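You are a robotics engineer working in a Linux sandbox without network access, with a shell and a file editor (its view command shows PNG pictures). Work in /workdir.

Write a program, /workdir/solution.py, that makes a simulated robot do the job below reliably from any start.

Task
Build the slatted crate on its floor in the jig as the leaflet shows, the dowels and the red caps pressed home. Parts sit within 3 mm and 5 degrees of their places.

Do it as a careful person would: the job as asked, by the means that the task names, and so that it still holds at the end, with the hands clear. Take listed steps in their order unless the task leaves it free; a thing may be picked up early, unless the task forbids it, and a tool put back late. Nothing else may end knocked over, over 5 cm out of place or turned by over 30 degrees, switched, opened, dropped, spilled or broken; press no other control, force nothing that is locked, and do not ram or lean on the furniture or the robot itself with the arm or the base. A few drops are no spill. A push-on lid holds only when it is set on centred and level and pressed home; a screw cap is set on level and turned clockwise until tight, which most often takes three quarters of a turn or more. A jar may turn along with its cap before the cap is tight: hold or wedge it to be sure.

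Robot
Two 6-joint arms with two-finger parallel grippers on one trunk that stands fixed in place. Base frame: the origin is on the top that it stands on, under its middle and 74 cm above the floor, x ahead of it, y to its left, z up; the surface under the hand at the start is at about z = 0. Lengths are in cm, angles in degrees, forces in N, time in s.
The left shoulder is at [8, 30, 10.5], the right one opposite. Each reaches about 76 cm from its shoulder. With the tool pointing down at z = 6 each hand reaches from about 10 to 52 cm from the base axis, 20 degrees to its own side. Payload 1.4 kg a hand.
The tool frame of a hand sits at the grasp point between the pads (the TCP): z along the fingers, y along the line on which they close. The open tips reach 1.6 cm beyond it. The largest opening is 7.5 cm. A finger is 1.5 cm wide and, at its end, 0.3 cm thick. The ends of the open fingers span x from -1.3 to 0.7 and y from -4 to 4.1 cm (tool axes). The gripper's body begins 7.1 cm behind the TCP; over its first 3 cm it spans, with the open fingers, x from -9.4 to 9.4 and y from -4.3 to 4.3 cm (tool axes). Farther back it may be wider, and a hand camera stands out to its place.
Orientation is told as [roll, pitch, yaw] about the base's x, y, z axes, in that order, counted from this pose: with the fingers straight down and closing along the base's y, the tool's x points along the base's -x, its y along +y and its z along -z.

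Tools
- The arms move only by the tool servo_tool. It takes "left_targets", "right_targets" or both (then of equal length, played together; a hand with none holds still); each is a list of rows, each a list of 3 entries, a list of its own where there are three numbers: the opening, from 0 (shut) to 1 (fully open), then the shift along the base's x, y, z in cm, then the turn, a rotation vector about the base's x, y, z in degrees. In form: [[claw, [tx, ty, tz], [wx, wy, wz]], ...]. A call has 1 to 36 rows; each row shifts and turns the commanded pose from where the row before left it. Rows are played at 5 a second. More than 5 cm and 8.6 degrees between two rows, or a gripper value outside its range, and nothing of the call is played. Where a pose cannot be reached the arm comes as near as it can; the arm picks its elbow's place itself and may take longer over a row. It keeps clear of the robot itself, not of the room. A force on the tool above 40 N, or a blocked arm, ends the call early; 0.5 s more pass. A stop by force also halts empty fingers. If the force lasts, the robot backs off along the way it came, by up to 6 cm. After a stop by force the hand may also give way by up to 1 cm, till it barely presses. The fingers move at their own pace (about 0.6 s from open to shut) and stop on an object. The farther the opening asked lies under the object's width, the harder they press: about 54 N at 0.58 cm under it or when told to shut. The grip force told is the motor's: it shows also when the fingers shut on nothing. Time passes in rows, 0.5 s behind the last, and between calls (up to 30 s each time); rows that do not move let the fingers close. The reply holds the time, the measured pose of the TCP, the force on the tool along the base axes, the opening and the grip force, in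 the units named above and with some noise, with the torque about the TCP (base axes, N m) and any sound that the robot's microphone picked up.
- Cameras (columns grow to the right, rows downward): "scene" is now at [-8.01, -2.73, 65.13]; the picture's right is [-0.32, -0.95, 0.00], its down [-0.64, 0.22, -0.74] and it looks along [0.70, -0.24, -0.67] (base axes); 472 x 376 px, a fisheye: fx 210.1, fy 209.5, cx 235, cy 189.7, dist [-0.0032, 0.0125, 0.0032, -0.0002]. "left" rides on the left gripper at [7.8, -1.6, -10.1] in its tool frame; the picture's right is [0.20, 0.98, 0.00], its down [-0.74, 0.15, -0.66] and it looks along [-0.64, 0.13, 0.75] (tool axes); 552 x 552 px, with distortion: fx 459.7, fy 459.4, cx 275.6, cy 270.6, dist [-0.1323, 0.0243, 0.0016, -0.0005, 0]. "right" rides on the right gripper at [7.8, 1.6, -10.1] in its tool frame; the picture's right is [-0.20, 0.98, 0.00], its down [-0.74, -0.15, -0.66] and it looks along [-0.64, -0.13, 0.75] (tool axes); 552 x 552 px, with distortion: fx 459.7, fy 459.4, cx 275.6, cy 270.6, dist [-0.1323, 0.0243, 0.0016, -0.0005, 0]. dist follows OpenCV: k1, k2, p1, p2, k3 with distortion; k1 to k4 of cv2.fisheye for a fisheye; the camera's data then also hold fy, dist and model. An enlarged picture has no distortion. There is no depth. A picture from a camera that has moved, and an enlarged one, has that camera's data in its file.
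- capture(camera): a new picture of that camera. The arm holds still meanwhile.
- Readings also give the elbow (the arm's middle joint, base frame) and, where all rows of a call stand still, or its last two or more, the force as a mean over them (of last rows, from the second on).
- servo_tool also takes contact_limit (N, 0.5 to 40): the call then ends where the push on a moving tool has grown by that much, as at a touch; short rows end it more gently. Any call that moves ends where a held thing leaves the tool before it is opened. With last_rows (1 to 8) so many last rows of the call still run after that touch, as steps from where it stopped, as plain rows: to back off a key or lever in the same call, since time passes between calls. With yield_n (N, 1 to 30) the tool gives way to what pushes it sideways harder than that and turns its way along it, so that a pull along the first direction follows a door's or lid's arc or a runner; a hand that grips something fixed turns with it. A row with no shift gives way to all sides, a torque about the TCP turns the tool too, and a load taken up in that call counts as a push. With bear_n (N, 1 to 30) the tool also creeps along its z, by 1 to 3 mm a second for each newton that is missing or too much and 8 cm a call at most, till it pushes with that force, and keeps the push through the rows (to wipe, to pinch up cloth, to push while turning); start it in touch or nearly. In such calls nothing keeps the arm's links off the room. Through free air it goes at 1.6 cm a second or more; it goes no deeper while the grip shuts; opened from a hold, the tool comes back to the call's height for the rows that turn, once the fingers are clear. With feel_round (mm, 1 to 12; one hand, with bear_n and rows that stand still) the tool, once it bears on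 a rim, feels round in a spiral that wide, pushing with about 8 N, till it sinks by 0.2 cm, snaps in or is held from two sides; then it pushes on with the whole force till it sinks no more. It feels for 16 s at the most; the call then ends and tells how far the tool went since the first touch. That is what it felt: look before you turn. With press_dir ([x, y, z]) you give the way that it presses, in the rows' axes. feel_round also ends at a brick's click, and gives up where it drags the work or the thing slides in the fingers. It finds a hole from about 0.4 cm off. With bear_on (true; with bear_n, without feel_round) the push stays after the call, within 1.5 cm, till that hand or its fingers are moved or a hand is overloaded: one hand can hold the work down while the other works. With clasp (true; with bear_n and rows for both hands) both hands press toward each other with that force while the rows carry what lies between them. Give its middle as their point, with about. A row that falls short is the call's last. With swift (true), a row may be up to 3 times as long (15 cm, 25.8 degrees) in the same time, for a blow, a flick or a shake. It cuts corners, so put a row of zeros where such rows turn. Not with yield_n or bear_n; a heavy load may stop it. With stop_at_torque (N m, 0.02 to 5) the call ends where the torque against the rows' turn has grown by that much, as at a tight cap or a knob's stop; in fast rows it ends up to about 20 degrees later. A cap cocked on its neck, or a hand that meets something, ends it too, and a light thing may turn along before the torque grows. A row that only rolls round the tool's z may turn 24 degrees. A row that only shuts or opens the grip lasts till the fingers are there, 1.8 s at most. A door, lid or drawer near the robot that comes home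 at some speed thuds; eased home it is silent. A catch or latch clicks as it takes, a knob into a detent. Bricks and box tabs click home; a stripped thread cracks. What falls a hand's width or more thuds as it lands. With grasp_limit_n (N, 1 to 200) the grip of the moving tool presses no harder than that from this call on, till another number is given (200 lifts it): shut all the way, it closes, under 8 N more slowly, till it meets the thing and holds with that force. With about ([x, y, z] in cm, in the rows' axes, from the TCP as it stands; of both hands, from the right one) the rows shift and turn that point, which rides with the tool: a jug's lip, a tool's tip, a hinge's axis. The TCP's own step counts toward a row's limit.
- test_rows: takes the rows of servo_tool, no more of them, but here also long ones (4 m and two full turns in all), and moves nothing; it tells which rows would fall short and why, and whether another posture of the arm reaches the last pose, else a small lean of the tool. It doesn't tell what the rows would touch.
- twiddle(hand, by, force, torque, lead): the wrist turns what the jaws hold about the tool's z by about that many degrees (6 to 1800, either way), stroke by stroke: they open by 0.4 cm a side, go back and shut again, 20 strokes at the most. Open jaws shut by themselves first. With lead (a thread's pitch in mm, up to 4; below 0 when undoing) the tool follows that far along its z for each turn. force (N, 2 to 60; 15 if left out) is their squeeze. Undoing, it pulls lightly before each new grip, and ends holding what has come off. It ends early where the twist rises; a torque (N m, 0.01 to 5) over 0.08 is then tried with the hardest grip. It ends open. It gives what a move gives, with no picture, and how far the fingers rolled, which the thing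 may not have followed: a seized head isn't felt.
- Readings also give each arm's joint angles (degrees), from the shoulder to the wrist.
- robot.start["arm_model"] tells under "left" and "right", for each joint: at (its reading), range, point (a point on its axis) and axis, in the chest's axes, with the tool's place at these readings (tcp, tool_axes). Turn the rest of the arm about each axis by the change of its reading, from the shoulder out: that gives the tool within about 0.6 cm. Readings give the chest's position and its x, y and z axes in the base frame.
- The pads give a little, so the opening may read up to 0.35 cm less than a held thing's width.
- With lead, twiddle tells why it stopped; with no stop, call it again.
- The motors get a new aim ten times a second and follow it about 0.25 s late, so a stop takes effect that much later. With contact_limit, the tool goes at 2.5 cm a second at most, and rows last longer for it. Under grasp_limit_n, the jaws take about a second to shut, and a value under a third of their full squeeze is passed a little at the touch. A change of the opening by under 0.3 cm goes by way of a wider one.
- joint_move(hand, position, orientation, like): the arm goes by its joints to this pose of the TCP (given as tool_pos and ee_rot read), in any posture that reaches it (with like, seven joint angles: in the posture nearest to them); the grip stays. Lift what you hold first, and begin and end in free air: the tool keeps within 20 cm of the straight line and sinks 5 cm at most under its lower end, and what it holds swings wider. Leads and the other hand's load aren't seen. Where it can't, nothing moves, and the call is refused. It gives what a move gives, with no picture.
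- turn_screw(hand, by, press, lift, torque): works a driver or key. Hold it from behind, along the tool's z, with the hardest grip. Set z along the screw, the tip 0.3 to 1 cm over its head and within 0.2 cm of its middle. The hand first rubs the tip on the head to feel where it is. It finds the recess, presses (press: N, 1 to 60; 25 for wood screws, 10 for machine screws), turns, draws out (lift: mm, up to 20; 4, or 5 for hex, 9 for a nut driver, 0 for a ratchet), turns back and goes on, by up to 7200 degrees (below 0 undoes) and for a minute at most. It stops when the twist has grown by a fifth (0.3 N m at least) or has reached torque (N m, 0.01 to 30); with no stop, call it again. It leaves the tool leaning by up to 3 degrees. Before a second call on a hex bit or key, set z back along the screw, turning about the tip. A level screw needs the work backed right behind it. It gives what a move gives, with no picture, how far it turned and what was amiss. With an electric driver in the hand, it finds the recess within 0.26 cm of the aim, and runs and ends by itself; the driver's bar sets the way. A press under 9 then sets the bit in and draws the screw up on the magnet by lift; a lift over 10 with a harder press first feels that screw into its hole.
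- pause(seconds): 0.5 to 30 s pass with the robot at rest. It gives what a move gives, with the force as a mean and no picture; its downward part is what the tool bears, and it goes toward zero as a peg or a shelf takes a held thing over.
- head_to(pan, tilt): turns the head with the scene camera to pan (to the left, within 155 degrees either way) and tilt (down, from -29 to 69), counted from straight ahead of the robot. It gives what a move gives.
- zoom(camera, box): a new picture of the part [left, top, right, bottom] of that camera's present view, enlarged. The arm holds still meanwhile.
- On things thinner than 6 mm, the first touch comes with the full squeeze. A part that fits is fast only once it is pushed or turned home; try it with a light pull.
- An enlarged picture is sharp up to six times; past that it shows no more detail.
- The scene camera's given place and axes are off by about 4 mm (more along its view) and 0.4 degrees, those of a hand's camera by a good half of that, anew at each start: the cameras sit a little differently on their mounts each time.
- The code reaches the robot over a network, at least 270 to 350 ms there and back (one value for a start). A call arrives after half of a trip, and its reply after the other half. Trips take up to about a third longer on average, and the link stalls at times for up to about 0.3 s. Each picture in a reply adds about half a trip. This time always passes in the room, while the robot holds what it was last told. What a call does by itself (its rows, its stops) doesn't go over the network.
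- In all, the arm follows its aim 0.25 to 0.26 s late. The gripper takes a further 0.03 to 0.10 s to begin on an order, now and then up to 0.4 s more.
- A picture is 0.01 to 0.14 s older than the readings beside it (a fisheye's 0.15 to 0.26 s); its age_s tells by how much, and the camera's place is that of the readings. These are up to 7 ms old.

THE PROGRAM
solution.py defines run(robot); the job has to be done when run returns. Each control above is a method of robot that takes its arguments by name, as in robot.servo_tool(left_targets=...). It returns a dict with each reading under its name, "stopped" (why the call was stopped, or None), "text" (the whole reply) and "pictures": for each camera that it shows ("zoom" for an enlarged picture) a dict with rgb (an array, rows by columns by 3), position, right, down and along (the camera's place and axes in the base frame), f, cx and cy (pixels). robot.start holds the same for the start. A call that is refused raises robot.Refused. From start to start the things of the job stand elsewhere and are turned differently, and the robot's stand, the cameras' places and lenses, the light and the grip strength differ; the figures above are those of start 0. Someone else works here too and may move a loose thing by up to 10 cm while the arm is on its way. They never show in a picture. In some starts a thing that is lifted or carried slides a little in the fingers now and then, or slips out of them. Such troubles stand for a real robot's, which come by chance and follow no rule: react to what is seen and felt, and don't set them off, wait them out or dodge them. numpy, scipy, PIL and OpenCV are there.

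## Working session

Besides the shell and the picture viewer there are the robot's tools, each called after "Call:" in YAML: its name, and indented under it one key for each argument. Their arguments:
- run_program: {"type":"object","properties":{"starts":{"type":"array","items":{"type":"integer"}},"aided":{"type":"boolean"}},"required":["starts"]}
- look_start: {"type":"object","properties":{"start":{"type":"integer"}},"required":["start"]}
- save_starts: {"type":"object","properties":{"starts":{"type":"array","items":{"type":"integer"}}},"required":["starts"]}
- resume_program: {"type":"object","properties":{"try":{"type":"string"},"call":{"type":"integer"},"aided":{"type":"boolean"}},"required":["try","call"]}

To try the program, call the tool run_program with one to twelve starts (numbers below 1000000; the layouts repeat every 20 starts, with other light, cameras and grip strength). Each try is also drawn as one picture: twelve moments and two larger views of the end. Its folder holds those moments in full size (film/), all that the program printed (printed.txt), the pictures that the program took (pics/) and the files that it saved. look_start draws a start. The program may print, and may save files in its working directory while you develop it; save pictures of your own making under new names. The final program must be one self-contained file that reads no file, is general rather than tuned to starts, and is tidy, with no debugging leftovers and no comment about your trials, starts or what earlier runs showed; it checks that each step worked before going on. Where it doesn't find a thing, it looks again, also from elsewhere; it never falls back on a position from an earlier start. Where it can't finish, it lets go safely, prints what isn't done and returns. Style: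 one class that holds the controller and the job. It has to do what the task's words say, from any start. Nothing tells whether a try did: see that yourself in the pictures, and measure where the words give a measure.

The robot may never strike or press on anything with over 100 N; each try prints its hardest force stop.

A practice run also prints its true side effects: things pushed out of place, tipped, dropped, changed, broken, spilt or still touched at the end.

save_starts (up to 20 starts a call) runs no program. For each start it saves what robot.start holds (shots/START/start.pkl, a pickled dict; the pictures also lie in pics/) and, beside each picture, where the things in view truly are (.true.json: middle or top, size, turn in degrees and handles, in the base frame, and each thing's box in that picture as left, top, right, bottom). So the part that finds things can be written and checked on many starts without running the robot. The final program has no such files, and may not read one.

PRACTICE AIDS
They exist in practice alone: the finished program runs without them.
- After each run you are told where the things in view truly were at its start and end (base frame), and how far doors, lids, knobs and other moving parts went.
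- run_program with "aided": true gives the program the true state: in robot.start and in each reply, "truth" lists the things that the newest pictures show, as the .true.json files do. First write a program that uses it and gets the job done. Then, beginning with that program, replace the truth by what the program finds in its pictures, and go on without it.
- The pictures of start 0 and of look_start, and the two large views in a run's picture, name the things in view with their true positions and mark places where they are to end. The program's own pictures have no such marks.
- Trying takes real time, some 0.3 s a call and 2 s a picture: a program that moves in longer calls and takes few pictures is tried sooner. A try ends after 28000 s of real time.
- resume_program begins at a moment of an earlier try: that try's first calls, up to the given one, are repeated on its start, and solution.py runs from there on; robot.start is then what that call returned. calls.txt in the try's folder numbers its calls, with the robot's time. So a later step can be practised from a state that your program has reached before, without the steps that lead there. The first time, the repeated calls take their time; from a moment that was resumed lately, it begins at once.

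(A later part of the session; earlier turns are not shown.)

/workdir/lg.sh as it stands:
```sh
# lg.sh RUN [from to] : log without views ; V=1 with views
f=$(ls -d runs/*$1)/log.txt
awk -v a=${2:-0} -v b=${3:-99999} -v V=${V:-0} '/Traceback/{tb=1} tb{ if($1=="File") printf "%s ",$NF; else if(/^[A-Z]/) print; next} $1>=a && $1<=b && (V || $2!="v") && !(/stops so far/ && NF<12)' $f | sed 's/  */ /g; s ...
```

Call:
run_program:
  starts: [500,501,502,503,504,506,507,509,510,512,516,519]
  aided: true

```text
start 500: the program ran to its end; ended at 1892 s after 1099 calls; force stops 0; side effects: none; picture: runs/027_start500/film.png
truly, at the start (base frame, cm): long drilled slat middle [22.9, 21.3, 0.8], turned 86.0 degrees; long drilled slat middle [38.3, 20.7, 0.8], turned -87.0 degrees; short drilled slat middle [19.4, -37.6, 0.8], turned 43.0 degrees; short drilled slat middle [61.7, -39.6, 0.8], turned -56.0 degrees; green slat middle [27.8, 20.0, 0.8], turned -90.0 degrees; green slat middle [44.9, 18.5, 0.8], turned -95.0 degrees; short drilled slat middle [14.7, -4.3, 0.8], turned 88.0 degrees; short drilled slat middle [57.6, -18.2, 0.8], turned -35.0 degrees; long drilled slat middle [49.8, 20.0, 0.8], turned -90.0 degrees; long drilled slat middle [33.3, 20.0, 0.8], turned -90.0 degrees; crate handle middle [38.6, -36.7, 2.3], turned -85.0 degrees; crate handle middle [49.9, -35.3, 2.3], turned -87.0 degrees; corner dowel middle [23.8, -51.0, 6.8], turned -90.0 degrees; corner dowel middle [28.8, -51.0, 6.8], turned -90.0 degrees; dowel cap middle [20.2, -14.9, 1.1], turned -169.0 degrees; dowel cap middle [31.6, -41.8, 1.1], turned -142.0 degrees
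truly, at the end (base frame, cm): long drilled slat middle [41.2, -10.0, 3.6], turned 90.0 degrees; long drilled slat middle [29.2, -10.0, 3.6], turned -90.0 degrees; short drilled slat middle [35.2, -20.0, 5.2], turned 0.0 degrees; short drilled slat middle [35.1, -19.9, 8.4], turned 0.0 degrees; green slat middle [41.1, -10.0, 6.8], turned -90.0 degrees; green slat middle [29.2, -10.0, 6.8], turned -90.0 degrees; short drilled slat middle [35.2, 0.0, 5.2], turned 0.0 degrees; short drilled slat middle [35.1, 0.0, 8.4], turned 0.0 degrees; long drilled slat middle [29.2, -10.0, 10.0], turned -90.0 degrees; long drilled slat middle [41.1, -10.0, 10.0], turned -90.0 degrees; crate handle middle [35.1, -19.9, 13.1], turned 0.0 degrees; crate handle middle [35.1, 0.0, 13.1], turned 0.0 degrees; dowel cap middle [29.2, -20.0, 13.5], turned 12.0 degrees; dowel cap middle [29.2, 0.0, 13.5], turned 101.0 degrees; dowel cap middle [41.2, 0.0, 13.5], turned -113.0 degrees; dowel cap middle [41.2, -20.0, 13.5], turned -26.0 degrees
The crate is built.
done calls 1099 pics 456 real 2945 cpu 72 left 0

start 501: the program ran to its end; ended at 2368 s after 1384 calls; force stops 1, the hardest at 42 N; side effects: none; picture: runs/027_start501/film.png
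truly, at the start (base frame, cm): long drilled slat middle [13.0, 50.6, 0.8], turned -134.0 degrees; long drilled slat middle [38.3, 40.0, 0.8], turned -91.0 degrees; short drilled slat middle [9.2, -6.5, 0.8], turned 85.0 degrees; short drilled slat middle [55.6, 1.6, 0.8], turned 92.0 degrees; green slat middle [28.4, 40.1, 0.8], turned -86.0 degrees; green slat middle [45.2, 42.0, 0.8], turned -88.0 degrees; short drilled slat middle [48.8, -7.5, 0.8], turned 74.0 degrees; short drilled slat middle [24.3, -16.8, 0.8], turned -130.0 degrees; long drilled slat middle [50.4, 41.9, 0.8], turned -90.0 degrees; long drilled slat middle [33.3, 40.0, 0.8], turned -90.0 degrees; crate handle middle [38.8, -16.1, 2.3], turned 70.0 degrees; crate handle middle [58.6, -31.1, 2.3], turned 14.0 degrees; corner dowel middle [23.8, -31.0, 6.8], turned -90.0 degrees; corner dowel middle [28.8, -30.9, 6.8], turned -91.0 degrees; corner dowel middle [33.8, -31.0, 6.8], turned -81.0 degrees; corner dowel middle [38.8, -31.0, 6.8], turned -90.0 degrees
truly, at the end (base frame, cm): long drilled slat middle [28.4, 10.1, 10.0], turned -95.0 degrees; long drilled slat middle [29.3, 10.0, 3.6], turned 90.0 degrees; short drilled slat middle [35.3, 20.0, 5.2], turned 180.0 degrees; short drilled slat middle [35.3, 20.0, 8.4], turned 180.0 degrees; green slat middle [41.3, 10.0, 6.8], turned 90.0 degrees; green slat middle [29.3, 10.0, 6.8], turned 90.0 degrees; short drilled slat middle [35.3, 0.0, 8.4], turned 0.0 degrees; short drilled slat middle [35.3, -0.1, 5.2], turned -180.0 degrees; long drilled slat middle [41.3, 10.0, 10.0], turned 90.0 degrees; long drilled slat middle [41.3, 9.9, 3.6], turned 90.0 degrees; crate handle middle [35.2, 20.0, 13.1], turned 180.0 degrees; crate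 handle middle [35.3, -0.1, 13.1], turned 1.0 degrees; corner dowel middle [29.3, -0.1, 7.4], turned -37.0 degrees; dowel cap middle [41.3, 19.9, 13.5], turned 105.0 degrees; dowel cap middle [29.3, 19.9, 13.5], turned -149.0 degrees; dowel cap middle [11.0, 14.8, 1.1], turned -72.0 degrees
A long slat slipped from the left hand.
Stopped because no cap was within reach. Not done: cap.
done calls 1384 pics 564 real 6031 cpu 141 left 1

start 502: the program ran to its end; ended at 1763 s after 1105 calls; force stops 0; side effects: none; picture: runs/027_start502/film.png
truly, at the start (base frame, cm): long drilled slat middle [10.3, -2.5, 0.8], turned 98.0 degrees; long drilled slat middle [39.3, 11.9, 0.8], turned -85.0 degrees; short drilled slat middle [16.0, -33.5, 0.8], turned -96.0 degrees; short drilled slat middle [33.8, -46.9, 0.8], turned -89.0 degrees; green slat middle [17.1, -1.0, 0.8], turned -92.0 degrees; green slat middle [44.6, 11.2, 0.8], turned -90.0 degrees; short drilled slat middle [19.6, -48.7, 0.8], turned 8.0 degrees; long drilled slat middle [49.4, 8.5, 0.8], turned -91.0 degrees; long drilled slat middle [29.8, 12.9, 0.8], turned -67.0 degrees; crate handle middle [60.0, -29.2, 2.3], turned 100.0 degrees; crate handle middle [55.2, -53.2, 2.3], turned -40.0 degrees; corner dowel middle [23.8, -61.0, 6.8], turned -90.0 degrees; corner dowel middle [28.8, -61.0, 6.8], turned -90.0 degrees; corner dowel middle [33.8, -61.0, 6.8], turned -90.0 degrees; dowel cap middle [21.6, -33.3, 1.1], turned 47.0 degrees; dowel cap middle [21.7, -12.2, 1.1], turned 10.0 degrees
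truly, at the end (base frame, cm): long drilled slat middle [41.2, -20.1, 3.6], turned 90.0 degrees; long drilled slat middle [41.2, -20.1, 10.0], turned -90.0 degrees; short drilled slat middle [35.3, -30.1, 8.4], turned 0.0 degrees; short drilled slat middle [35.2, -10.1, 5.2], turned 0.0 degrees; green slat middle [41.2, -20.1, 6.8], turned -90.0 degrees; green slat middle [29.2, -20.1, 6.8], turned -90.0 degrees; short drilled slat middle [35.2, -30.1, 5.2], turned 0.0 degrees; short drilled slat middle [35.2, -10.1, 8.4], turned 180.0 degrees; long drilled slat middle [29.2, -20.1, 10.0], turned -90.0 degrees; long drilled slat middle [29.2, -20.1, 3.6], turned -90.0 degrees; crate handle middle [35.2, -30.1, 13.1], turned 0.0 degrees; crate handle middle [35.2, -10.1, 13.1], turned 0.0 degrees; dowel cap middle [29.2, -10.1, 13.5], turned 92.0 degrees; dowel cap middle [29.2, -30.1, 13.5], turned -83.0 degrees; dowel cap middle [41.2, -10.1, 13.5], turned -48.0 degrees; dowel cap middle [41.2, -30.1, 13.5], turned 54.0 degrees
The crate is built.
done calls 1105 pics 437 real 2953 cpu 65 left 0

start 503: the program ran to its end; ended at 2305 s after 1261 calls; force stops 0; side effects: none; picture: runs/027_start503/film.png
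truly, at the start (base frame, cm): long drilled slat middle [25.9, 33.9, 0.8], turned -85.0 degrees; long drilled slat middle [37.9, 28.3, 0.8], turned -89.0 degrees; short drilled slat middle [18.7, -22.9, 0.8], turned 171.0 degrees; short drilled slat middle [48.5, -26.0, 0.8], turned -91.0 degrees; green slat middle [15.9, 23.3, 0.8], turned -85.0 degrees; green slat middle [43.7, 30.3, 0.8], turned -94.0 degrees; short drilled slat middle [13.5, -1.9, 0.8], turned -58.0 degrees; short drilled slat middle [37.3, -27.1, 0.8], turned -117.0 degrees; long drilled slat middle [50.2, 30.2, 0.8], turned -91.0 degrees; long drilled slat middle [32.4, 33.7, 0.8], turned -89.0 degrees; crate handle middle [35.3, -46.5, 2.3], turned -179.0 degrees; crate handle middle [57.1, -20.4, 2.3], turned 119.0 degrees; corner dowel middle [38.8, -41.0, 6.8], turned -90.0 degrees; dowel cap middle [20.6, -15.2, 1.1], turned -36.0 degrees; dowel cap middle [4.8, -17.8, 1.1], turned 25.0 degrees; leaflet middle [63.7, 24.1, 13.3], turned -88.0 degrees
truly, at the end (base frame, cm): long drilled slat middle [29.2, 0.1, 3.6], turned 90.0 degrees; long drilled slat middle [41.2, 0.1, 10.0], turned -90.0 degrees; short drilled slat middle [35.2, -9.9, 5.2], turned 180.0 degrees; short drilled slat middle [35.2, -9.9, 8.4], turned 180.0 degrees; green slat middle [41.2, 0.0, 6.8], turned -90.0 degrees; green slat middle [29.2, 0.1, 6.8], turned 90.0 degrees; short drilled slat middle [35.2, 10.1, 5.2], turned 0.0 degrees; short drilled slat middle [35.3, 10.1, 8.4], turned 0.0 degrees; long drilled slat middle [29.2, 0.2, 10.0], turned 90.0 degrees; long drilled slat middle [41.2, 0.1, 3.6], turned -90.0 degrees; crate handle middle [35.2, 10.1, 13.1], turned 180.0 degrees; crate handle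 middle [35.2, -9.9, 13.1], turned 180.0 degrees; dowel cap middle [41.3, 10.1, 13.5], turned 25.0 degrees; dowel cap middle [29.3, 10.1, 13.5], turned -108.0 degrees; dowel cap middle [29.2, -9.9, 13.5], turned 43.0 degrees; dowel cap middle [41.2, -9.9, 13.5], turned -14.0 degrees
A long slat slipped from the left hand.
A long slat slipped from the left hand.
The crate is built.
done calls 1261 pics 513 real 3670 cpu 129 left 0

start 504: the program ran to its end; ended at 1996 s after 1132 calls; force stops 0; side effects: none; picture: runs/027_start504/film.png
truly, at the start (base frame, cm): long drilled slat middle [1.1, 47.4, 0.8], turned -36.0 degrees; long drilled slat middle [33.5, 53.0, 0.8], turned -85.0 degrees; short drilled slat middle [19.9, -4.3, 0.8], turned -118.0 degrees; short drilled slat middle [48.2, -16.8, 0.8], turned 178.0 degrees; green slat middle [17.2, 50.7, 0.8], turned -96.0 degrees; green slat middle [40.4, 57.5, 0.8], turned -88.0 degrees; short drilled slat middle [7.6, -12.8, 0.8], turned 76.0 degrees; short drilled slat middle [35.6, -1.4, 0.8], turned -95.0 degrees; long drilled slat middle [44.8, 55.0, 0.8], turned -90.0 degrees; long drilled slat middle [25.0, 56.4, 0.8], turned -89.0 degrees; crate handle middle [10.5, 10.7, 2.3], turned 166.0 degrees; crate handle middle [52.4, 12.5, 2.3], turned 132.0 degrees; corner dowel middle [18.8, -16.0, 6.8], turned -90.0 degrees; corner dowel middle [23.8, -16.0, 6.8], turned -90.0 degrees; corner dowel middle [28.8, -16.0, 6.8], turned -90.0 degrees; corner dowel middle [33.8, -16.0, 6.8], turned -90.0 degrees
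truly, at the end (base frame, cm): long drilled slat middle [36.2, 24.9, 3.6], turned 90.0 degrees; long drilled slat middle [36.2, 25.0, 10.0], turned 90.0 degrees; short drilled slat middle [30.2, 35.0, 8.4], turned 0.0 degrees; short drilled slat middle [30.1, 15.0, 8.4], turned -180.0 degrees; green slat middle [36.2, 25.0, 6.8], turned 90.0 degrees; green slat middle [24.2, 25.0, 6.8], turned 90.0 degrees; short drilled slat middle [30.2, 34.9, 5.2], turned 180.0 degrees; short drilled slat middle [30.2, 15.0, 5.2], turned 0.0 degrees; long drilled slat middle [24.2, 25.0, 10.0], turned 90.0 degrees; long drilled slat middle [24.2, 25.0, 3.6], turned 90.0 degrees; crate handle middle [30.2, 35.0, 13.1], turned 180.0 degrees; crate handle middle [30.1, 15.0, 13.1], turned 180.0 degrees; dowel cap middle [36.2, 15.0, 13.5], turned 129.0 degrees; dowel cap middle [24.2, 35.0, 13.5], turned 173.0 degrees; dowel cap middle [36.2, 35.0, 13.5], turned 177.0 degrees; dowel cap middle [24.2, 15.0, 13.5], turned 127.0 degrees
The crate is built.
done calls 1132 pics 482 real 3157 cpu 100 left 0

start 506: the program ran to its end; ended at 1995 s after 1103 calls; force stops 0; side effects: none; picture: runs/027_start506/film.png
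truly, at the start (base frame, cm): long drilled slat middle [13.4, 50.9, 0.8], turned 86.0 degrees; long drilled slat middle [39.2, 48.8, 0.8], turned -93.0 degrees; short drilled slat middle [28.9, -6.9, 0.8], turned -64.0 degrees; short drilled slat middle [54.6, 12.9, 0.8], turned -45.0 degrees; green slat middle [23.4, 50.9, 0.8], turned -85.0 degrees; green slat middle [44.9, 47.2, 0.8], turned -95.0 degrees; short drilled slat middle [64.1, -3.9, 0.8], turned -70.0 degrees; short drilled slat middle [38.1, -6.1, 0.8], turned -90.0 degrees; long drilled slat middle [50.5, 43.5, 0.8], turned -92.0 degrees; long drilled slat middle [33.0, 51.9, 0.8], turned -93.0 degrees; crate handle middle [15.8, 1.6, 2.3], turned 85.0 degrees; crate handle middle [55.4, -19.8, 2.3], turned -163.0 degrees; corner dowel middle [23.8, -21.0, 6.8], turned -90.0 degrees; corner dowel middle [28.8, -21.0, 6.8], turned -90.0 degrees; corner dowel middle [33.8, -21.0, 6.8], turned -90.0 degrees; corner dowel middle [38.8, -21.0, 6.8], turned -90.0 degrees
truly, at the end (base frame, cm): long drilled slat middle [41.2, 20.0, 3.6], turned -90.0 degrees; long drilled slat middle [41.2, 19.9, 10.0], turned 90.0 degrees; short drilled slat middle [35.3, 30.0, 5.2], turned 0.0 degrees; short drilled slat middle [35.3, 29.9, 8.4], turned 0.0 degrees; green slat middle [41.3, 19.9, 6.8], turned 90.0 degrees; green slat middle [29.3, 19.9, 6.8], turned 90.0 degrees; short drilled slat middle [35.2, 9.9, 8.4], turned 0.0 degrees; short drilled slat middle [35.3, 9.9, 5.2], turned 0.0 degrees; long drilled slat middle [29.2, 19.9, 10.0], turned 90.0 degrees; long drilled slat middle [29.3, 20.0, 3.6], turned 90.0 degrees; crate handle middle [35.2, 29.9, 13.1], turned 180.0 degrees; crate handle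 middle [35.2, 9.9, 13.1], turned 180.0 degrees; dowel cap middle [41.2, 9.9, 13.5], turned -124.0 degrees; dowel cap middle [29.3, 29.9, 13.5], turned 63.0 degrees; dowel cap middle [29.2, 9.9, 13.5], turned -67.0 degrees; dowel cap middle [41.3, 29.9, 13.5], turned 141.0 degrees
The crate is built.
done calls 1103 pics 484 real 3012 cpu 83 left 0

start 507: the program ran to its end; ended at 1771 s after 1082 calls; force stops 0; side effects: none; picture: runs/027_start507/film.png
truly, at the start (base frame, cm): long drilled slat middle [23.2, 49.1, 0.8], turned -90.0 degrees; long drilled slat middle [36.4, 52.5, 0.8], turned -111.0 degrees; short drilled slat middle [31.1, -7.8, 0.8], turned -75.0 degrees; short drilled slat middle [57.2, 2.7, 0.8], turned -35.0 degrees; green slat middle [27.8, 50.0, 0.8], turned -90.0 degrees; green slat middle [44.6, 52.5, 0.8], turned -89.0 degrees; short drilled slat middle [24.4, -5.4, 0.8], turned -86.0 degrees; short drilled slat middle [11.0, -11.3, 0.8], turned -74.0 degrees; long drilled slat middle [49.7, 50.5, 0.8], turned -88.0 degrees; long drilled slat middle [8.3, 49.0, 0.8], turned 106.0 degrees; crate handle middle [23.8, -26.8, 2.3], turned -174.0 degrees; crate handle middle [50.4, -12.5, 2.3], turned 9.0 degrees; corner dowel middle [23.8, -21.0, 6.8], turned -90.0 degrees; corner dowel middle [28.8, -21.0, 6.8], turned -90.0 degrees; corner dowel middle [33.8, -21.0, 6.8], turned -90.0 degrees; corner dowel middle [38.8, -21.0, 6.8], turned -90.0 degrees
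truly, at the end (base frame, cm): long drilled slat middle [41.2, 19.9, 10.0], turned 90.0 degrees; long drilled slat middle [29.2, 19.9, 3.6], turned 90.0 degrees; short drilled slat middle [35.2, 9.9, 5.2], turned 0.0 degrees; short drilled slat middle [35.3, 9.9, 8.4], turned 0.0 degrees; green slat middle [41.2, 19.9, 6.8], turned 90.0 degrees; green slat middle [29.2, 19.9, 6.8], turned 90.0 degrees; short drilled slat middle [35.2, 29.9, 8.4], turned 0.0 degrees; short drilled slat middle [35.2, 29.9, 5.2], turned 0.0 degrees; long drilled slat middle [29.2, 19.9, 10.0], turned 90.0 degrees; long drilled slat middle [41.2, 19.9, 3.6], turned -90.0 degrees; crate handle middle [35.3, 9.9, 13.1], turned 0.0 degrees; crate handle middle [35.2, 29.9, 13.1], turned 0.0 degrees; dowel cap middle [29.3, 9.9, 13.5], turned 116.0 degrees; dowel cap middle [41.3, 9.9, 13.5], turned 33.0 degrees; dowel cap middle [41.2, 29.9, 13.5], turned -73.0 degrees; dowel cap middle [29.2, 29.9, 13.5], turned 159.0 degrees
The crate is built.
done calls 1082 pics 449 real 2910 cpu 65 left 0

start 509: the program ran to its end; ended at 1870 s after 1094 calls; force stops 0; side effects: none; picture: runs/027_start509/film.png
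truly, at the start (base frame, cm): long drilled slat middle [19.5, 57.8, 0.8], turned -88.0 degrees; long drilled slat middle [36.6, 61.0, 0.8], turned -82.0 degrees; short drilled slat middle [58.7, 2.1, 0.8], turned 49.0 degrees; short drilled slat middle [58.2, 15.2, 0.8], turned -18.0 degrees; green slat middle [0.8, 48.8, 0.8], turned -64.0 degrees; green slat middle [44.3, 64.0, 0.8], turned -96.0 degrees; short drilled slat middle [10.1, -12.5, 0.8], turned 93.0 degrees; short drilled slat middle [12.4, 15.0, 0.8], turned -118.0 degrees; long drilled slat middle [49.9, 61.2, 0.8], turned -91.0 degrees; long drilled slat middle [27.1, 59.4, 0.8], turned 104.0 degrees; crate handle middle [31.6, 3.5, 2.3], turned -119.0 degrees; crate handle middle [56.6, 23.0, 2.3], turned 6.0 degrees; corner dowel middle [23.8, -11.0, 6.8], turned -90.0 degrees; corner dowel middle [28.8, -11.0, 6.8], turned -90.0 degrees; corner dowel middle [33.8, -11.0, 6.8], turned -90.0 degrees; corner dowel middle [38.8, -11.0, 6.8], turned -90.0 degrees
truly, at the end (base frame, cm): long drilled slat middle [41.3, 30.0, 3.6], turned 89.0 degrees; long drilled slat middle [41.3, 29.9, 10.0], turned 90.0 degrees; short drilled slat middle [35.2, 20.0, 8.4], turned 180.0 degrees; short drilled slat middle [35.3, 39.9, 8.4], turned -1.0 degrees; green slat middle [41.3, 29.9, 6.8], turned 90.0 degrees; green slat middle [29.2, 30.0, 6.8], turned -91.0 degrees; short drilled slat middle [35.4, 40.0, 5.2], turned 179.0 degrees; short drilled slat middle [35.2, 20.0, 5.2], turned -1.0 degrees; long drilled slat middle [29.3, 30.0, 10.0], turned -90.0 degrees; long drilled slat middle [29.3, 30.1, 3.6], turned -90.0 degrees; crate handle middle [35.3, 40.0, 13.1], turned -1.0 degrees; crate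 handle middle [35.2, 20.0, 13.1], turned -1.0 degrees; dowel cap middle [41.2, 19.9, 13.5], turned 89.0 degrees; dowel cap middle [29.2, 20.0, 13.5], turned 36.0 degrees; dowel cap middle [29.4, 40.0, 13.5], turned 123.0 degrees; dowel cap middle [41.4, 39.9, 13.5], turned 82.0 degrees
The crate is built.
done calls 1094 pics 465 real 3051 cpu 73 left 0

start 510: the program ran to its end; ended at 1907 s after 1128 calls; force stops 0; side effects: none; picture: runs/027_start510/film.png
truly, at the start (base frame, cm): long drilled slat middle [22.3, 10.0, 0.8], turned -90.0 degrees; long drilled slat middle [13.3, -5.2, 0.8], turned 92.0 degrees; short drilled slat middle [27.7, -46.2, 0.8], turned -60.0 degrees; short drilled slat middle [56.9, -62.7, 0.8], turned 168.0 degrees; green slat middle [28.1, 8.8, 0.8], turned -85.0 degrees; green slat middle [44.5, 10.1, 0.8], turned -96.0 degrees; short drilled slat middle [12.9, -46.3, 0.8], turned -119.0 degrees; short drilled slat middle [37.1, -45.7, 0.8], turned -89.0 degrees; long drilled slat middle [49.8, 10.0, 0.8], turned -90.0 degrees; long drilled slat middle [37.5, 13.6, 0.8], turned -98.0 degrees; crate handle middle [57.3, -31.6, 2.3], turned -131.0 degrees; crate handle middle [54.4, -50.5, 2.3], turned -23.0 degrees; corner dowel middle [23.8, -61.0, 6.8], turned -90.0 degrees; corner dowel middle [33.8, -61.0, 6.8], turned -90.0 degrees; corner dowel middle [38.8, -61.0, 6.8], turned -90.0 degrees; dowel cap middle [20.8, -12.9, 1.1], turned -84.0 degrees
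truly, at the end (base frame, cm): long drilled slat middle [29.2, -20.0, 3.6], turned -90.0 degrees; long drilled slat middle [41.3, -20.0, 3.6], turned 90.0 degrees; short drilled slat middle [35.3, -9.9, 5.2], turned 0.0 degrees; short drilled slat middle [35.2, -30.0, 8.4], turned -180.0 degrees; green slat middle [41.3, -20.0, 6.8], turned -90.0 degrees; green slat middle [29.3, -20.0, 6.8], turned -90.0 degrees; short drilled slat middle [35.3, -30.0, 5.2], turned 0.0 degrees; short drilled slat middle [35.4, -10.0, 8.4], turned 0.0 degrees; long drilled slat middle [29.3, -20.1, 10.0], turned -90.0 degrees; long drilled slat middle [41.3, -19.9, 10.0], turned -90.0 degrees; crate handle middle [35.2, -29.9, 13.1], turned -180.0 degrees; crate handle middle [35.3, -10.0, 13.1], turned 0.0 degrees; dowel cap middle [29.2, -30.0, 13.5], turned -129.0 degrees; dowel cap middle [41.2, -30.0, 13.5], turned -162.0 degrees; dowel cap middle [41.3, -10.0, 13.5], turned 56.0 degrees; dowel cap middle [29.3, -10.0, 13.6], turned -13.0 degrees
The crate is built.
done calls 1128 pics 471 real 3299 cpu 62 left 0

start 512: the program ran to its end; ended at 1940 s after 1121 calls; force stops 0; side effects: none; picture: runs/027_start512/film.png
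truly, at the start (base frame, cm): long drilled slat middle [9.7, 9.6, 0.8], turned -1.0 degrees; long drilled slat middle [39.5, 19.5, 0.8], turned -86.0 degrees; short drilled slat middle [27.8, -39.3, 0.8], turned -81.0 degrees; short drilled slat middle [55.1, -26.2, 0.8], turned -21.0 degrees; green slat middle [24.8, 18.6, 0.8], turned -88.0 degrees; green slat middle [44.8, 25.0, 0.8], turned -88.0 degrees; short drilled slat middle [22.0, -36.4, 0.8], turned -88.0 degrees; short drilled slat middle [42.7, -40.4, 0.8], turned -78.0 degrees; long drilled slat middle [49.8, 20.0, 0.8], turned -90.0 degrees; long drilled slat middle [32.2, 18.8, 0.8], turned -87.0 degrees; crate handle middle [33.5, -36.3, 2.3], turned -91.0 degrees; crate handle middle [55.9, -41.8, 2.3], turned 117.0 degrees; corner dowel middle [23.8, -51.0, 6.8], turned -90.0 degrees; dowel cap middle [21.3, -13.2, 1.1], turned 18.0 degrees; dowel cap middle [11.8, -6.0, 1.1], turned -38.0 degrees; dowel cap middle [15.5, -23.5, 1.1], turned -58.0 degrees
truly, at the end (base frame, cm): long drilled slat middle [41.2, -10.1, 3.6], turned 90.0 degrees; long drilled slat middle [41.2, -10.1, 10.0], turned -90.0 degrees; short drilled slat middle [35.1, -0.1, 5.2], turned 0.0 degrees; short drilled slat middle [35.2, -20.1, 8.4], turned 0.0 degrees; green slat middle [41.2, -10.1, 6.8], turned -90.0 degrees; green slat middle [29.2, -10.1, 6.8], turned -90.0 degrees; short drilled slat middle [35.1, -0.1, 8.4], turned 0.0 degrees; short drilled slat middle [35.2, -20.1, 5.2], turned 0.0 degrees; long drilled slat middle [29.2, -10.1, 10.0], turned -90.0 degrees; long drilled slat middle [29.2, -10.1, 3.6], turned -90.0 degrees; crate handle middle [35.1, -0.2, 13.1], turned -180.0 degrees; crate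 handle middle [35.2, -20.1, 13.1], turned -180.0 degrees; dowel cap middle [41.2, -0.1, 13.5], turned 76.0 degrees; dowel cap middle [41.2, -20.1, 13.5], turned -100.0 degrees; dowel cap middle [29.2, -0.1, 13.5], turned -55.0 degrees; dowel cap middle [29.2, -20.1, 13.5], turned -169.0 degrees
The crate is built.
done calls 1121 pics 471 real 3159 cpu 85 left 0

start 516: the program ran to its end; ended at 1858 s after 1023 calls; force stops 0; side effects: none; picture: runs/027_start516/film.png
truly, at the start (base frame, cm): long drilled slat middle [13.7, 74.3, 0.8], turned 70.0 degrees; long drilled slat middle [39.8, 69.7, 0.8], turned -88.0 degrees; short drilled slat middle [13.7, 45.8, 0.8], turned -110.0 degrees; short drilled slat middle [46.1, 9.3, 0.8], turned -89.0 degrees; green slat middle [26.5, 71.8, 0.8], turned -89.0 degrees; green slat middle [44.3, 70.0, 0.8], turned -90.0 degrees; short drilled slat middle [8.0, 14.1, 0.8], turned 48.0 degrees; short drilled slat middle [39.6, 13.7, 0.8], turned -109.0 degrees; long drilled slat middle [33.0, 67.7, 0.8], turned -91.0 degrees; crate handle middle [29.4, 14.2, 2.3], turned -85.0 degrees; crate handle middle [65.1, 17.6, 2.3], turned -90.0 degrees; corner dowel middle [23.8, -1.0, 6.8], turned -90.0 degrees; corner dowel middle [28.8, -1.0, 6.8], turned -90.0 degrees; corner dowel middle [33.8, -1.0, 6.8], turned -90.0 degrees; corner dowel middle [38.8, -1.0, 6.8], turned -90.0 degrees; dowel cap middle [22.2, 54.1, 1.1], turned -20.0 degrees
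truly, at the end (base frame, cm): long drilled slat middle [41.3, 39.9, 3.6], turned 90.0 degrees; long drilled slat middle [41.3, 39.9, 10.0], turned -90.0 degrees; short drilled slat middle [35.3, 29.9, 8.4], turned 180.0 degrees; short drilled slat middle [35.4, 50.0, 5.2], turned 0.0 degrees; green slat middle [41.3, 40.0, 6.8], turned -90.0 degrees; green slat middle [29.3, 40.0, 6.8], turned -90.0 degrees; short drilled slat middle [35.3, 30.0, 5.2], turned 180.0 degrees; short drilled slat middle [35.3, 50.0, 8.4], turned 0.0 degrees; long drilled slat middle [29.3, 39.9, 10.0], turned -90.0 degrees; long drilled slat middle [29.3, 40.0, 3.6], turned -90.0 degrees; crate handle middle [35.3, 49.9, 13.1], turned 0.0 degrees; crate handle middle [35.3, 30.0, 13.1], turned 0.0 degrees; dowel cap middle [41.3, 49.9, 13.5], turned -64.0 degrees; dowel cap middle [29.2, 30.0, 13.5], turned 89.0 degrees; dowel cap middle [41.2, 29.9, 13.5], turned 77.0 degrees; dowel cap middle [29.3, 50.0, 13.5], turned 115.0 degrees
The crate is built.
done calls 1023 pics 431 real 2877 cpu 64 left 0

start 519: the program ran to its end; ended at 2467 s after 1297 calls; force stops 0; side effects: none; picture: runs/027_start519/film.png
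truly, at the start (base frame, cm): long drilled slat middle [16.7, 60.8, 0.8], turned 68.0 degrees; long drilled slat middle [38.7, 69.8, 0.8], turned 96.0 degrees; short drilled slat middle [25.0, 2.5, 0.8], turned -94.0 degrees; short drilled slat middle [61.1, -6.0, 0.8], turned -123.0 degrees; green slat middle [29.1, 59.7, 0.8], turned -90.0 degrees; green slat middle [44.3, 60.0, 0.8], turned -90.0 degrees; short drilled slat middle [12.3, -5.1, 0.8], turned -127.0 degrees; short drilled slat middle [41.5, 14.3, 0.8], turned 0.0 degrees; long drilled slat middle [49.4, 43.8, 0.8], turned 95.0 degrees; long drilled slat middle [33.3, 60.0, 0.8], turned -90.0 degrees; crate handle middle [35.1, 3.0, 2.3], turned -76.0 degrees; crate handle middle [48.2, -10.5, 2.3], turned -86.0 degrees; corner dowel middle [23.8, -11.0, 6.8], turned -90.0 degrees; corner dowel middle [28.8, -11.0, 6.8], turned -90.0 degrees; corner dowel middle [33.8, -11.0, 6.8], turned -90.0 degrees; corner dowel middle [38.8, -11.0, 6.8], turned -90.0 degrees
truly, at the end (base frame, cm): long drilled slat middle [41.2, 29.9, 3.6], turned -90.0 degrees; long drilled slat middle [29.2, 29.9, 10.0], turned -90.0 degrees; short drilled slat middle [35.2, 39.9, 5.2], turned 0.0 degrees; short drilled slat middle [35.2, 19.9, 8.4], turned -180.0 degrees; green slat middle [41.2, 29.9, 6.8], turned 90.0 degrees; green slat middle [29.2, 29.9, 6.8], turned 90.0 degrees; short drilled slat middle [35.2, 19.9, 5.2], turned 0.0 degrees; short drilled slat middle [35.2, 39.9, 8.4], turned 0.0 degrees; long drilled slat middle [41.2, 29.9, 10.0], turned -90.0 degrees; long drilled slat middle [29.2, 29.9, 3.6], turned 90.0 degrees; crate handle middle [35.2, 39.9, 13.1], turned 0.0 degrees; crate handle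 middle [35.2, 19.9, 13.1], turned 0.0 degrees; dowel cap middle [29.2, 39.9, 13.5], turned 32.0 degrees; dowel cap middle [41.2, 39.9, 13.5], turned -5.0 degrees; dowel cap middle [41.2, 19.9, 13.5], turned 137.0 degrees; dowel cap middle [29.2, 19.9, 13.5], turned 56.0 degrees
The crate is built.
done calls 1297 pics 533 real 3603 cpu 121 left 0
```

```bash
cd /workdir; for r in 500 501 502 503 504 506 507 509 510 512 516 519; do echo == $r; sh lg.sh 027_start$r | grep -E "SETBACK|rake|in hand|drag|stopped|force stop|slow" | cut -c1-150 | uniq | head -40; done
```

```text
== 500
267 SETBACK the long slat isn't where it was @ fit deliver fetch pick check_lying
289 slow plan_fetch 10
1031 SETBACK the cap isn't where it was @ fit deliver fetch pick check_lying
1045 SETBACK the cap isn't where it was @ fit deliver fetch pick check_lying
== 501
80 slow plan_fetch 6
80 slow plan_rake 6
80 rake 60 t 143.1
91 rake 2.35534991980898 [11.8 20.8 0. ] [13.8 10.7 4.2] [23.2 16.2 4.2] [-4.8 8.4 -2.6]
97 in hand {-6: 32, 0: 39, 6: 38, 12: 37, 18: 35, 24: 34, 30: 13}
105 in hand {12: 14, 18: 14, 24: 12, 48: 2}
117 rake 60 t 232.6
125 rake 2.3062435812195794 [11.8 20.7 1.6] [11.2 10.5 4.2] [19.8 12.8 4.2] [-2.5 9.3 -2.6]
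128 in hand {-18: 4, -12: 11, -6: 33, 0: 33, 6: 33, 12: 10, 18: 8, 24: 8, 30: 4}
135 in hand {-6: 11, 0: 12, 6: 8, 12: 12, 18: 8, 54: 2}
146 rake 60 t 310.7
154 rake 2.3467556717782516 [11.9 20.9 0. ] [13.8 10.8 4.2] [23.3 16.3 4.2] [-4.8 8.4 -2.6]
157 in hand {None: 23, -18: 8, -12: 29, -6: 30, 0: 29, 6: 26, 12: 32, 18: 12}
164 in hand {0: 7, 6: 7, 12: 7, 18: 6, 24: 6, 54: 3}
179 rake 60 t 402.1
188 rake 3.6654618229660674 [13.1 22.5 1.6] [23.3 23.2 4.2] [21. 14.6 4.2] [-9.3 2.5 -2.6]
414 ! ['stopped in row 11 (left hand): the held thing left the tool; the commanded pose is now the measured one']
414 SETBACK the left arm stopped (stopped in row 11 (left hand): the held thing left the tool; the commanded pose is now the measured one) @ fit deliv
672 in hand {None: 13, -12: 59, -6: 61, 0: 62, 6: 60, 12: 59, 18: 7}
679 in hand {-12: 37, -6: 61, 0: 63, 6: 61, 12: 59, 18: 10}
964 SETBACK there is no clear path for the left arm @ fit regrip pick travel
979 ! ['stops so far: 1, the hardest at 42 N', 'stopped in row 8 (left hand): the force on the tool passed its limit at 42 N (the readings are from af
979 SETBACK the left arm stopped (stopped in row 8 (left hand): the force on the tool passed its limit at 42 N (the readings are from after the stop);
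1060 in hand {None: 3, -54: 2, -48: 3, -36: 3, -24: 6, -18: 5, -12: 10, -6: 14, 0: 50, 6: 46, 12: 46, 18: 45, 24: 9, 30: 9}
1071 in hand {-54: 2, -42: 3, -36: 3, 0: 2, 6: 15, 12: 16, 18: 16, 24: 16, 30: 15}
1082 in hand {6: 18, 12: 21, 18: 20, 24: 16, 30: 4}
1093 in hand {0: 9, 6: 10, 12: 10, 18: 10}
1104 in hand {None: 24, -30: 4, -24: 5, -18: 6, -12: 11, -6: 19, 0: 18, 6: 18, 12: 16, 18: 12}
1106 in hand {None: 6, -18: 6, -12: 4, -6: 19, 0: 17, 6: 18, 12: 12}
1115 in hand {None: 16, -6: 10, 0: 14, 6: 14, 12: 5, 48: 2}
1117 in hand {-12: 2, -6: 3, 0: 8, 6: 7}
1117 SETBACK the handle won't line up @ fit deliver thread insert line_up
1124 in hand {None: 11, -12: 23, -6: 12, 0: 4, 6: 16}
1155 in hand {None: 20, -6: 17, 0: 17, 6: 17, 12: 17}
1191 in hand {None: 20, -6: 15, 0: 17, 6: 17, 12: 17}
1202 in hand {None: 22, -6: 18, 0: 18, 6: 18, 12: 17}
1213 in hand {None: 20, -12: 6, -6: 15, 0: 17, 6: 15, 12: 16}
1222 in hand {None: 20, -18: 3, -12: 2, -6: 19, 0: 21, 6: 21, 12: 20}
1381 SETBACK no cap was within reach @ fit deliver fetch
== 502
576 slow plan_fetch 14
601 in hand {None: 25, -12: 18, -6: 18, 0: 19, 6: 16, 12: 17, 18: 2, 42: 3}
668 slow plan_fetch 17
910 SETBACK the cap isn't where it was @ fit deliver fetch pick check_lying
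== 503
77 slow plan_fetch 8
77 slow plan_rake 8
77 rake 60 t 149.7
85 rake 3.7741090816943776 [4.8 -17.8 0. ] [14. -13.3 3.2] [10.5 -9.8 3.2] [7. 7. 1.7]
92 in hand {None: 27, -24: 25, -18: 33, -12: 34, -6: 35, 0: 36, 6: 33, 12: 30, 42: 2}
101 in hand {-48: 2}
101 SETBACK the long slat lies askew in the fingers @ rake_out rake set_down check_load find_in_hand
116 slow plan_fetch 7
116 slow plan_rake 7
116 rake 60 t 260.9
123 ! ['stopped in row 12 (left hand): the held thing left the tool; the commanded pose is now the measured one']
123 SETBACK the left arm stopped (stopped in row 12 (left hand): the held thing left the tool; the commanded pose is now the measured one) @ rake_out 
133 slow plan_fetch 6
133 slow plan_rake 6
133 rake 60 t 314.8
142 rake 3.7434062743658743 [5. -17.8 0. ] [14.2 -13.3 3.2] [9.3 -8.4 3.2] [-7. -7. -1.7]
143 ! ['stopped in row 8 (left hand): the held thing left the tool; the commanded pose is now the measured one']
143 SETBACK the left arm stopped (stopped in row 8 (left hand): the held thing left the tool; the commanded pose is now the measured one) @ rake_out r
153 slow plan_fetch 7
153 slow plan_rake 7
153 rake 60 t 369.8
161 rake 3.6830342502152718 [5. -17.8 0. ] [14.2 -13.3 3.2] [9.3 -8.4 3.2] [7. 7. 1.7]
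164 in hand {-30: 4, -24: 30, -18: 32, -12: 33, -6: 34, 0: 34, 6: 23}
176 in hand {-24: 13, -18: 14, -12: 14, -6: 13, 0: 5}
191 slow plan_fetch 7
191 slow plan_rake 7
191 rake 60 t 478.0
199 rake 3.6636441934244544 [4.8 -17.7 0. ] [14. -13.2 3.2] [10.5 -9.8 3.2] [7. 7. 1.7]
206 in hand {-24: 9, -18: 8, -12: 15, -6: 17, 0: 18, 6: 17, 12: 7, 24: 4, 48: 5}
216 in hand {None: 19, -12: 29, -6: 31, 0: 31, 6: 31, 12: 29, 18: 22, 42: 4}
424 in hand {None: 27, -24: 6, -18: 12, -12: 30, -6: 22, 0: 23, 6: 23, 12: 24, 18: 22, 24: 14}
428 in hand {None: 34, -24: 5, -18: 17, -12: 34, -6: 35, 0: 32, 6: 28, 12: 23, 18: 22, 24: 10}
440 in hand {None: 28, -24: 6, -18: 16, -12: 19, -6: 23, 0: 23, 6: 20, 12: 23, 18: 20, 24: 8}
449 in hand {None: 21, -24: 4, -18: 9, -12: 15, -6: 12, 0: 17, 6: 18, 12: 18, 18: 15, 24: 13}
== 504
78 rake 6 t 148.5
85 SETBACK the long slat isn't where it was @ rake_out rake pick check_lying
94 slow plan_fetch 4
94 slow plan_rake 4
94 rake 6 t 182.1
105 rake 8.65852619438764 [15.4 27.4 0. ] [23.9 33.1 5.6] [25.2 28.4 5.6] [9. 2.4 3.7]
123 rake 24 t 241.0
131 rake 11.050556227006512 [16.1 34.5 0. ] [8.4 41.2 3.2] [10. 42.2 3.2] [-4.9 8.5 1.7]
136 SETBACK the left arm stopped (out of reach) @ rake_out rake glide follow play
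142 in hand {-6: 28, 0: 30, 6: 30, 12: 30, 18: 28, 24: 28, 48: 3}
153 slow plan_fetch 5
153 slow plan_rake 5
153 rake 26 t 304.1
161 rake 9.331544577699457 [16.1 34.6 -0.1] [8.3 41.5 2.2] [9.9 42.4 2.2] [-5. 8.6 0.9]
166 in hand {-6: 19, 0: 20, 6: 19, 12: 20, 18: 20, 24: 20, 30: 21, 54: 4}
169 SETBACK the left arm stopped (out of reach) @ rake_out rake glide follow play
173 in hand {-12: 6, -6: 24, 0: 25, 6: 26, 12: 27, 18: 26, 24: 27}
184 slow plan_fetch 4
184 slow plan_rake 4
184 rake 26 t 383.5
197 rake 11.783419564131023 [16.1 34.6 -0.1] [10.4 43.1 5.6] [12.2 43.6 5.6] [-2.4 9. 3.7]
359 in hand {None: 21, -24: 6, -18: 5, -12: 4, -6: 21, 0: 22, 6: 18, 12: 16, 18: 7}
366 in hand {None: 23, -24: 7, -12: 7, -6: 12, 0: 21, 6: 13, 12: 16, 18: 11}
378 in hand {None: 10, -48: 3, -30: 2, -24: 8, -18: 4, -12: 9, -6: 9, 0: 10, 6: 10}
489 in hand {0: 6, 6: 8, 12: 33, 18: 35, 24: 35, 30: 34, 36: 33, 42: 24, 48: 4}
1069 slow plan_fetch 7
== 506
92 SETBACK parts are missing: long @ search
104 SETBACK parts are missing: long @ search
119 SETBACK parts are missing: long @ search
124 rake 60 t 332.1
132 rake 3.715352874351065 [15.6 33.1 0. ] [20.1 42.3 3.2] [25.7 36.7 3.2] [7. 7. 1.7]
== 507
629 in hand {None: 41, -18: 28, -12: 12, -6: 44, 0: 46, 6: 46, 12: 33}
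== 509
80 rake 20 t 154.3
88 rake 4.3202419843392486 [13.9 28.1 0. ] [23.6 24.8 4.2] [23.6 42.7 4.2] [-9.7 0. -2.6]
295 in hand {None: 13, -18: 6, -12: 9, -6: 7, 0: 13, 6: 7, 12: 5, 30: 2}
426 in hand {None: 14, -12: 9, -6: 37, 0: 53, 6: 51, 12: 50, 18: 16, 30: 2, 36: 2, 42: 5}
531 in hand {-42: 3, -36: 4, -30: 4, -24: 4, -18: 4, -12: 5, -6: 5, 0: 5}
537 in hand {None: 3, -30: 6, -24: 17, -18: 17, -12: 20, -6: 4}
== 510
== 512
81 slow plan_fetch 4
81 slow plan_rake 5
81 rake 60 t 167.8
89 rake 1.7887076591246316 [15.4 -23.6 0. ] [12.2 -13.9 3.2] [17.1 -13.9 3.2] [-0. -9.8 -1.7]
105 slow plan_fetch 7
105 slow plan_rake 7
105 rake 60 t 230.2
116 rake 2.9132352317133616 [14.8 -36.9 0. ] [24.5 -33.6 5.6] [24.5 -42.5 5.6] [-9.3 0. -3.7]
295 in hand {None: 23, -48: 4, -42: 5, -36: 2, -30: 5, -12: 19, -6: 20, 0: 20, 6: 19, 12: 17, 18: 11, 48: 2, 54: 2}
302 in hand {None: 27, -42: 4, -36: 5, -30: 5, -12: 16, -6: 22, 0: 22, 6: 21, 12: 18, 18: 3, 42: 7, 48: 8, 54: 7}
309 in hand {None: 16, -48: 3, -42: 4, -36: 5, -12: 12, -6: 12, 0: 13, 6: 12, 12: 9, 36: 7, 42: 9, 48: 7, 54: 3}
318 in hand {None: 12, -12: 8, -6: 9, 0: 10, 6: 9, 12: 5, 30: 2, 36: 3, 42: 9, 48: 8, 54: 5}
340 in hand {None: 21, -12: 17, -6: 17, 0: 19, 6: 17, 12: 13, 42: 4}
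== 516
538 in hand {None: 21, -18: 24, -12: 45, -6: 46, 0: 46, 6: 47, 12: 26}
== 519
80 slow plan_fetch 5
80 slow plan_rake 5
80 rake 38 t 154.4
88 rake 4.7660778727226605 [12.7 24.3 0. ] [12. 14.1 4.2] [20.6 16.4 4.2] [2.5 -9.3 2.6]
103 in hand {-6: 14, 0: 15, 6: 14, 12: 14, 18: 14}
118 rake 38 t 252.2
126 rake 4.784753375777129 [12.8 24.3 0.1] [12.1 14.1 4.2] [20.7 16.4 4.2] [2.5 -9.3 2.6]
139 in hand {-12: 17, -6: 20, 0: 14, 6: 14, 12: 14, 18: 13}
152 slow plan_fetch 4
152 slow plan_rake 4
152 rake 38 t 341.1
160 rake 4.82473684223703 [12.8 24.4 0.1] [12.1 14.1 4.2] [20.7 16.5 4.2] [2.5 -9.3 2.6]
172 in hand {-12: 7, -6: 14, 0: 14, 6: 14, 12: 14, 18: 13}
185 slow plan_fetch 5
185 slow plan_rake 5
185 rake 38 t 427.4
193 rake 4.974532881850471 [12.8 24.5 0. ] [12.1 14.2 4.2] [20.7 16.5 4.2] [2.5 -9.3 2.6]
205 in hand {-6: 14, 0: 14, 6: 14, 12: 14, 18: 13}
218 rake 22 t 513.7
226 rake 5.0901607513084635 [12.8 24.5 0. ] [12.1 14.3 4.2] [20.7 16.6 4.2] [2.5 -9.3 2.6]
238 in hand {-6: 14, 0: 15, 6: 14, 12: 14, 18: 13, 24: 3}
251 rake 20 t 598.5
259 rake 5.311092641770285 [12.8 24.6 0. ] [14.8 14.5 4.2] [23.4 19.5 4.2] [4.8 -8.4 2.6]
270 in hand {-12: 5, -6: 14, 0: 15, 6: 14, 12: 14, 18: 13}
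328 rake 24 t 758.2
336 rake 5.455736995594766 [12.8 24.7 0. ] [14.8 14.6 4.2] [23.4 19.6 4.2] [4.8 -8.4 2.6]
350 in hand {-12: 3, -6: 6, 0: 30, 6: 17, 12: 19, 18: 11, 24: 2}
362 rake 16 t 855.2
370 rake 5.61250907270345 [12.7 24.9 0. ] [21.3 19.2 5.6] [25.6 35.5 5.6] [9. -2.4 3.7]
619 slow plan_fetch 5
```

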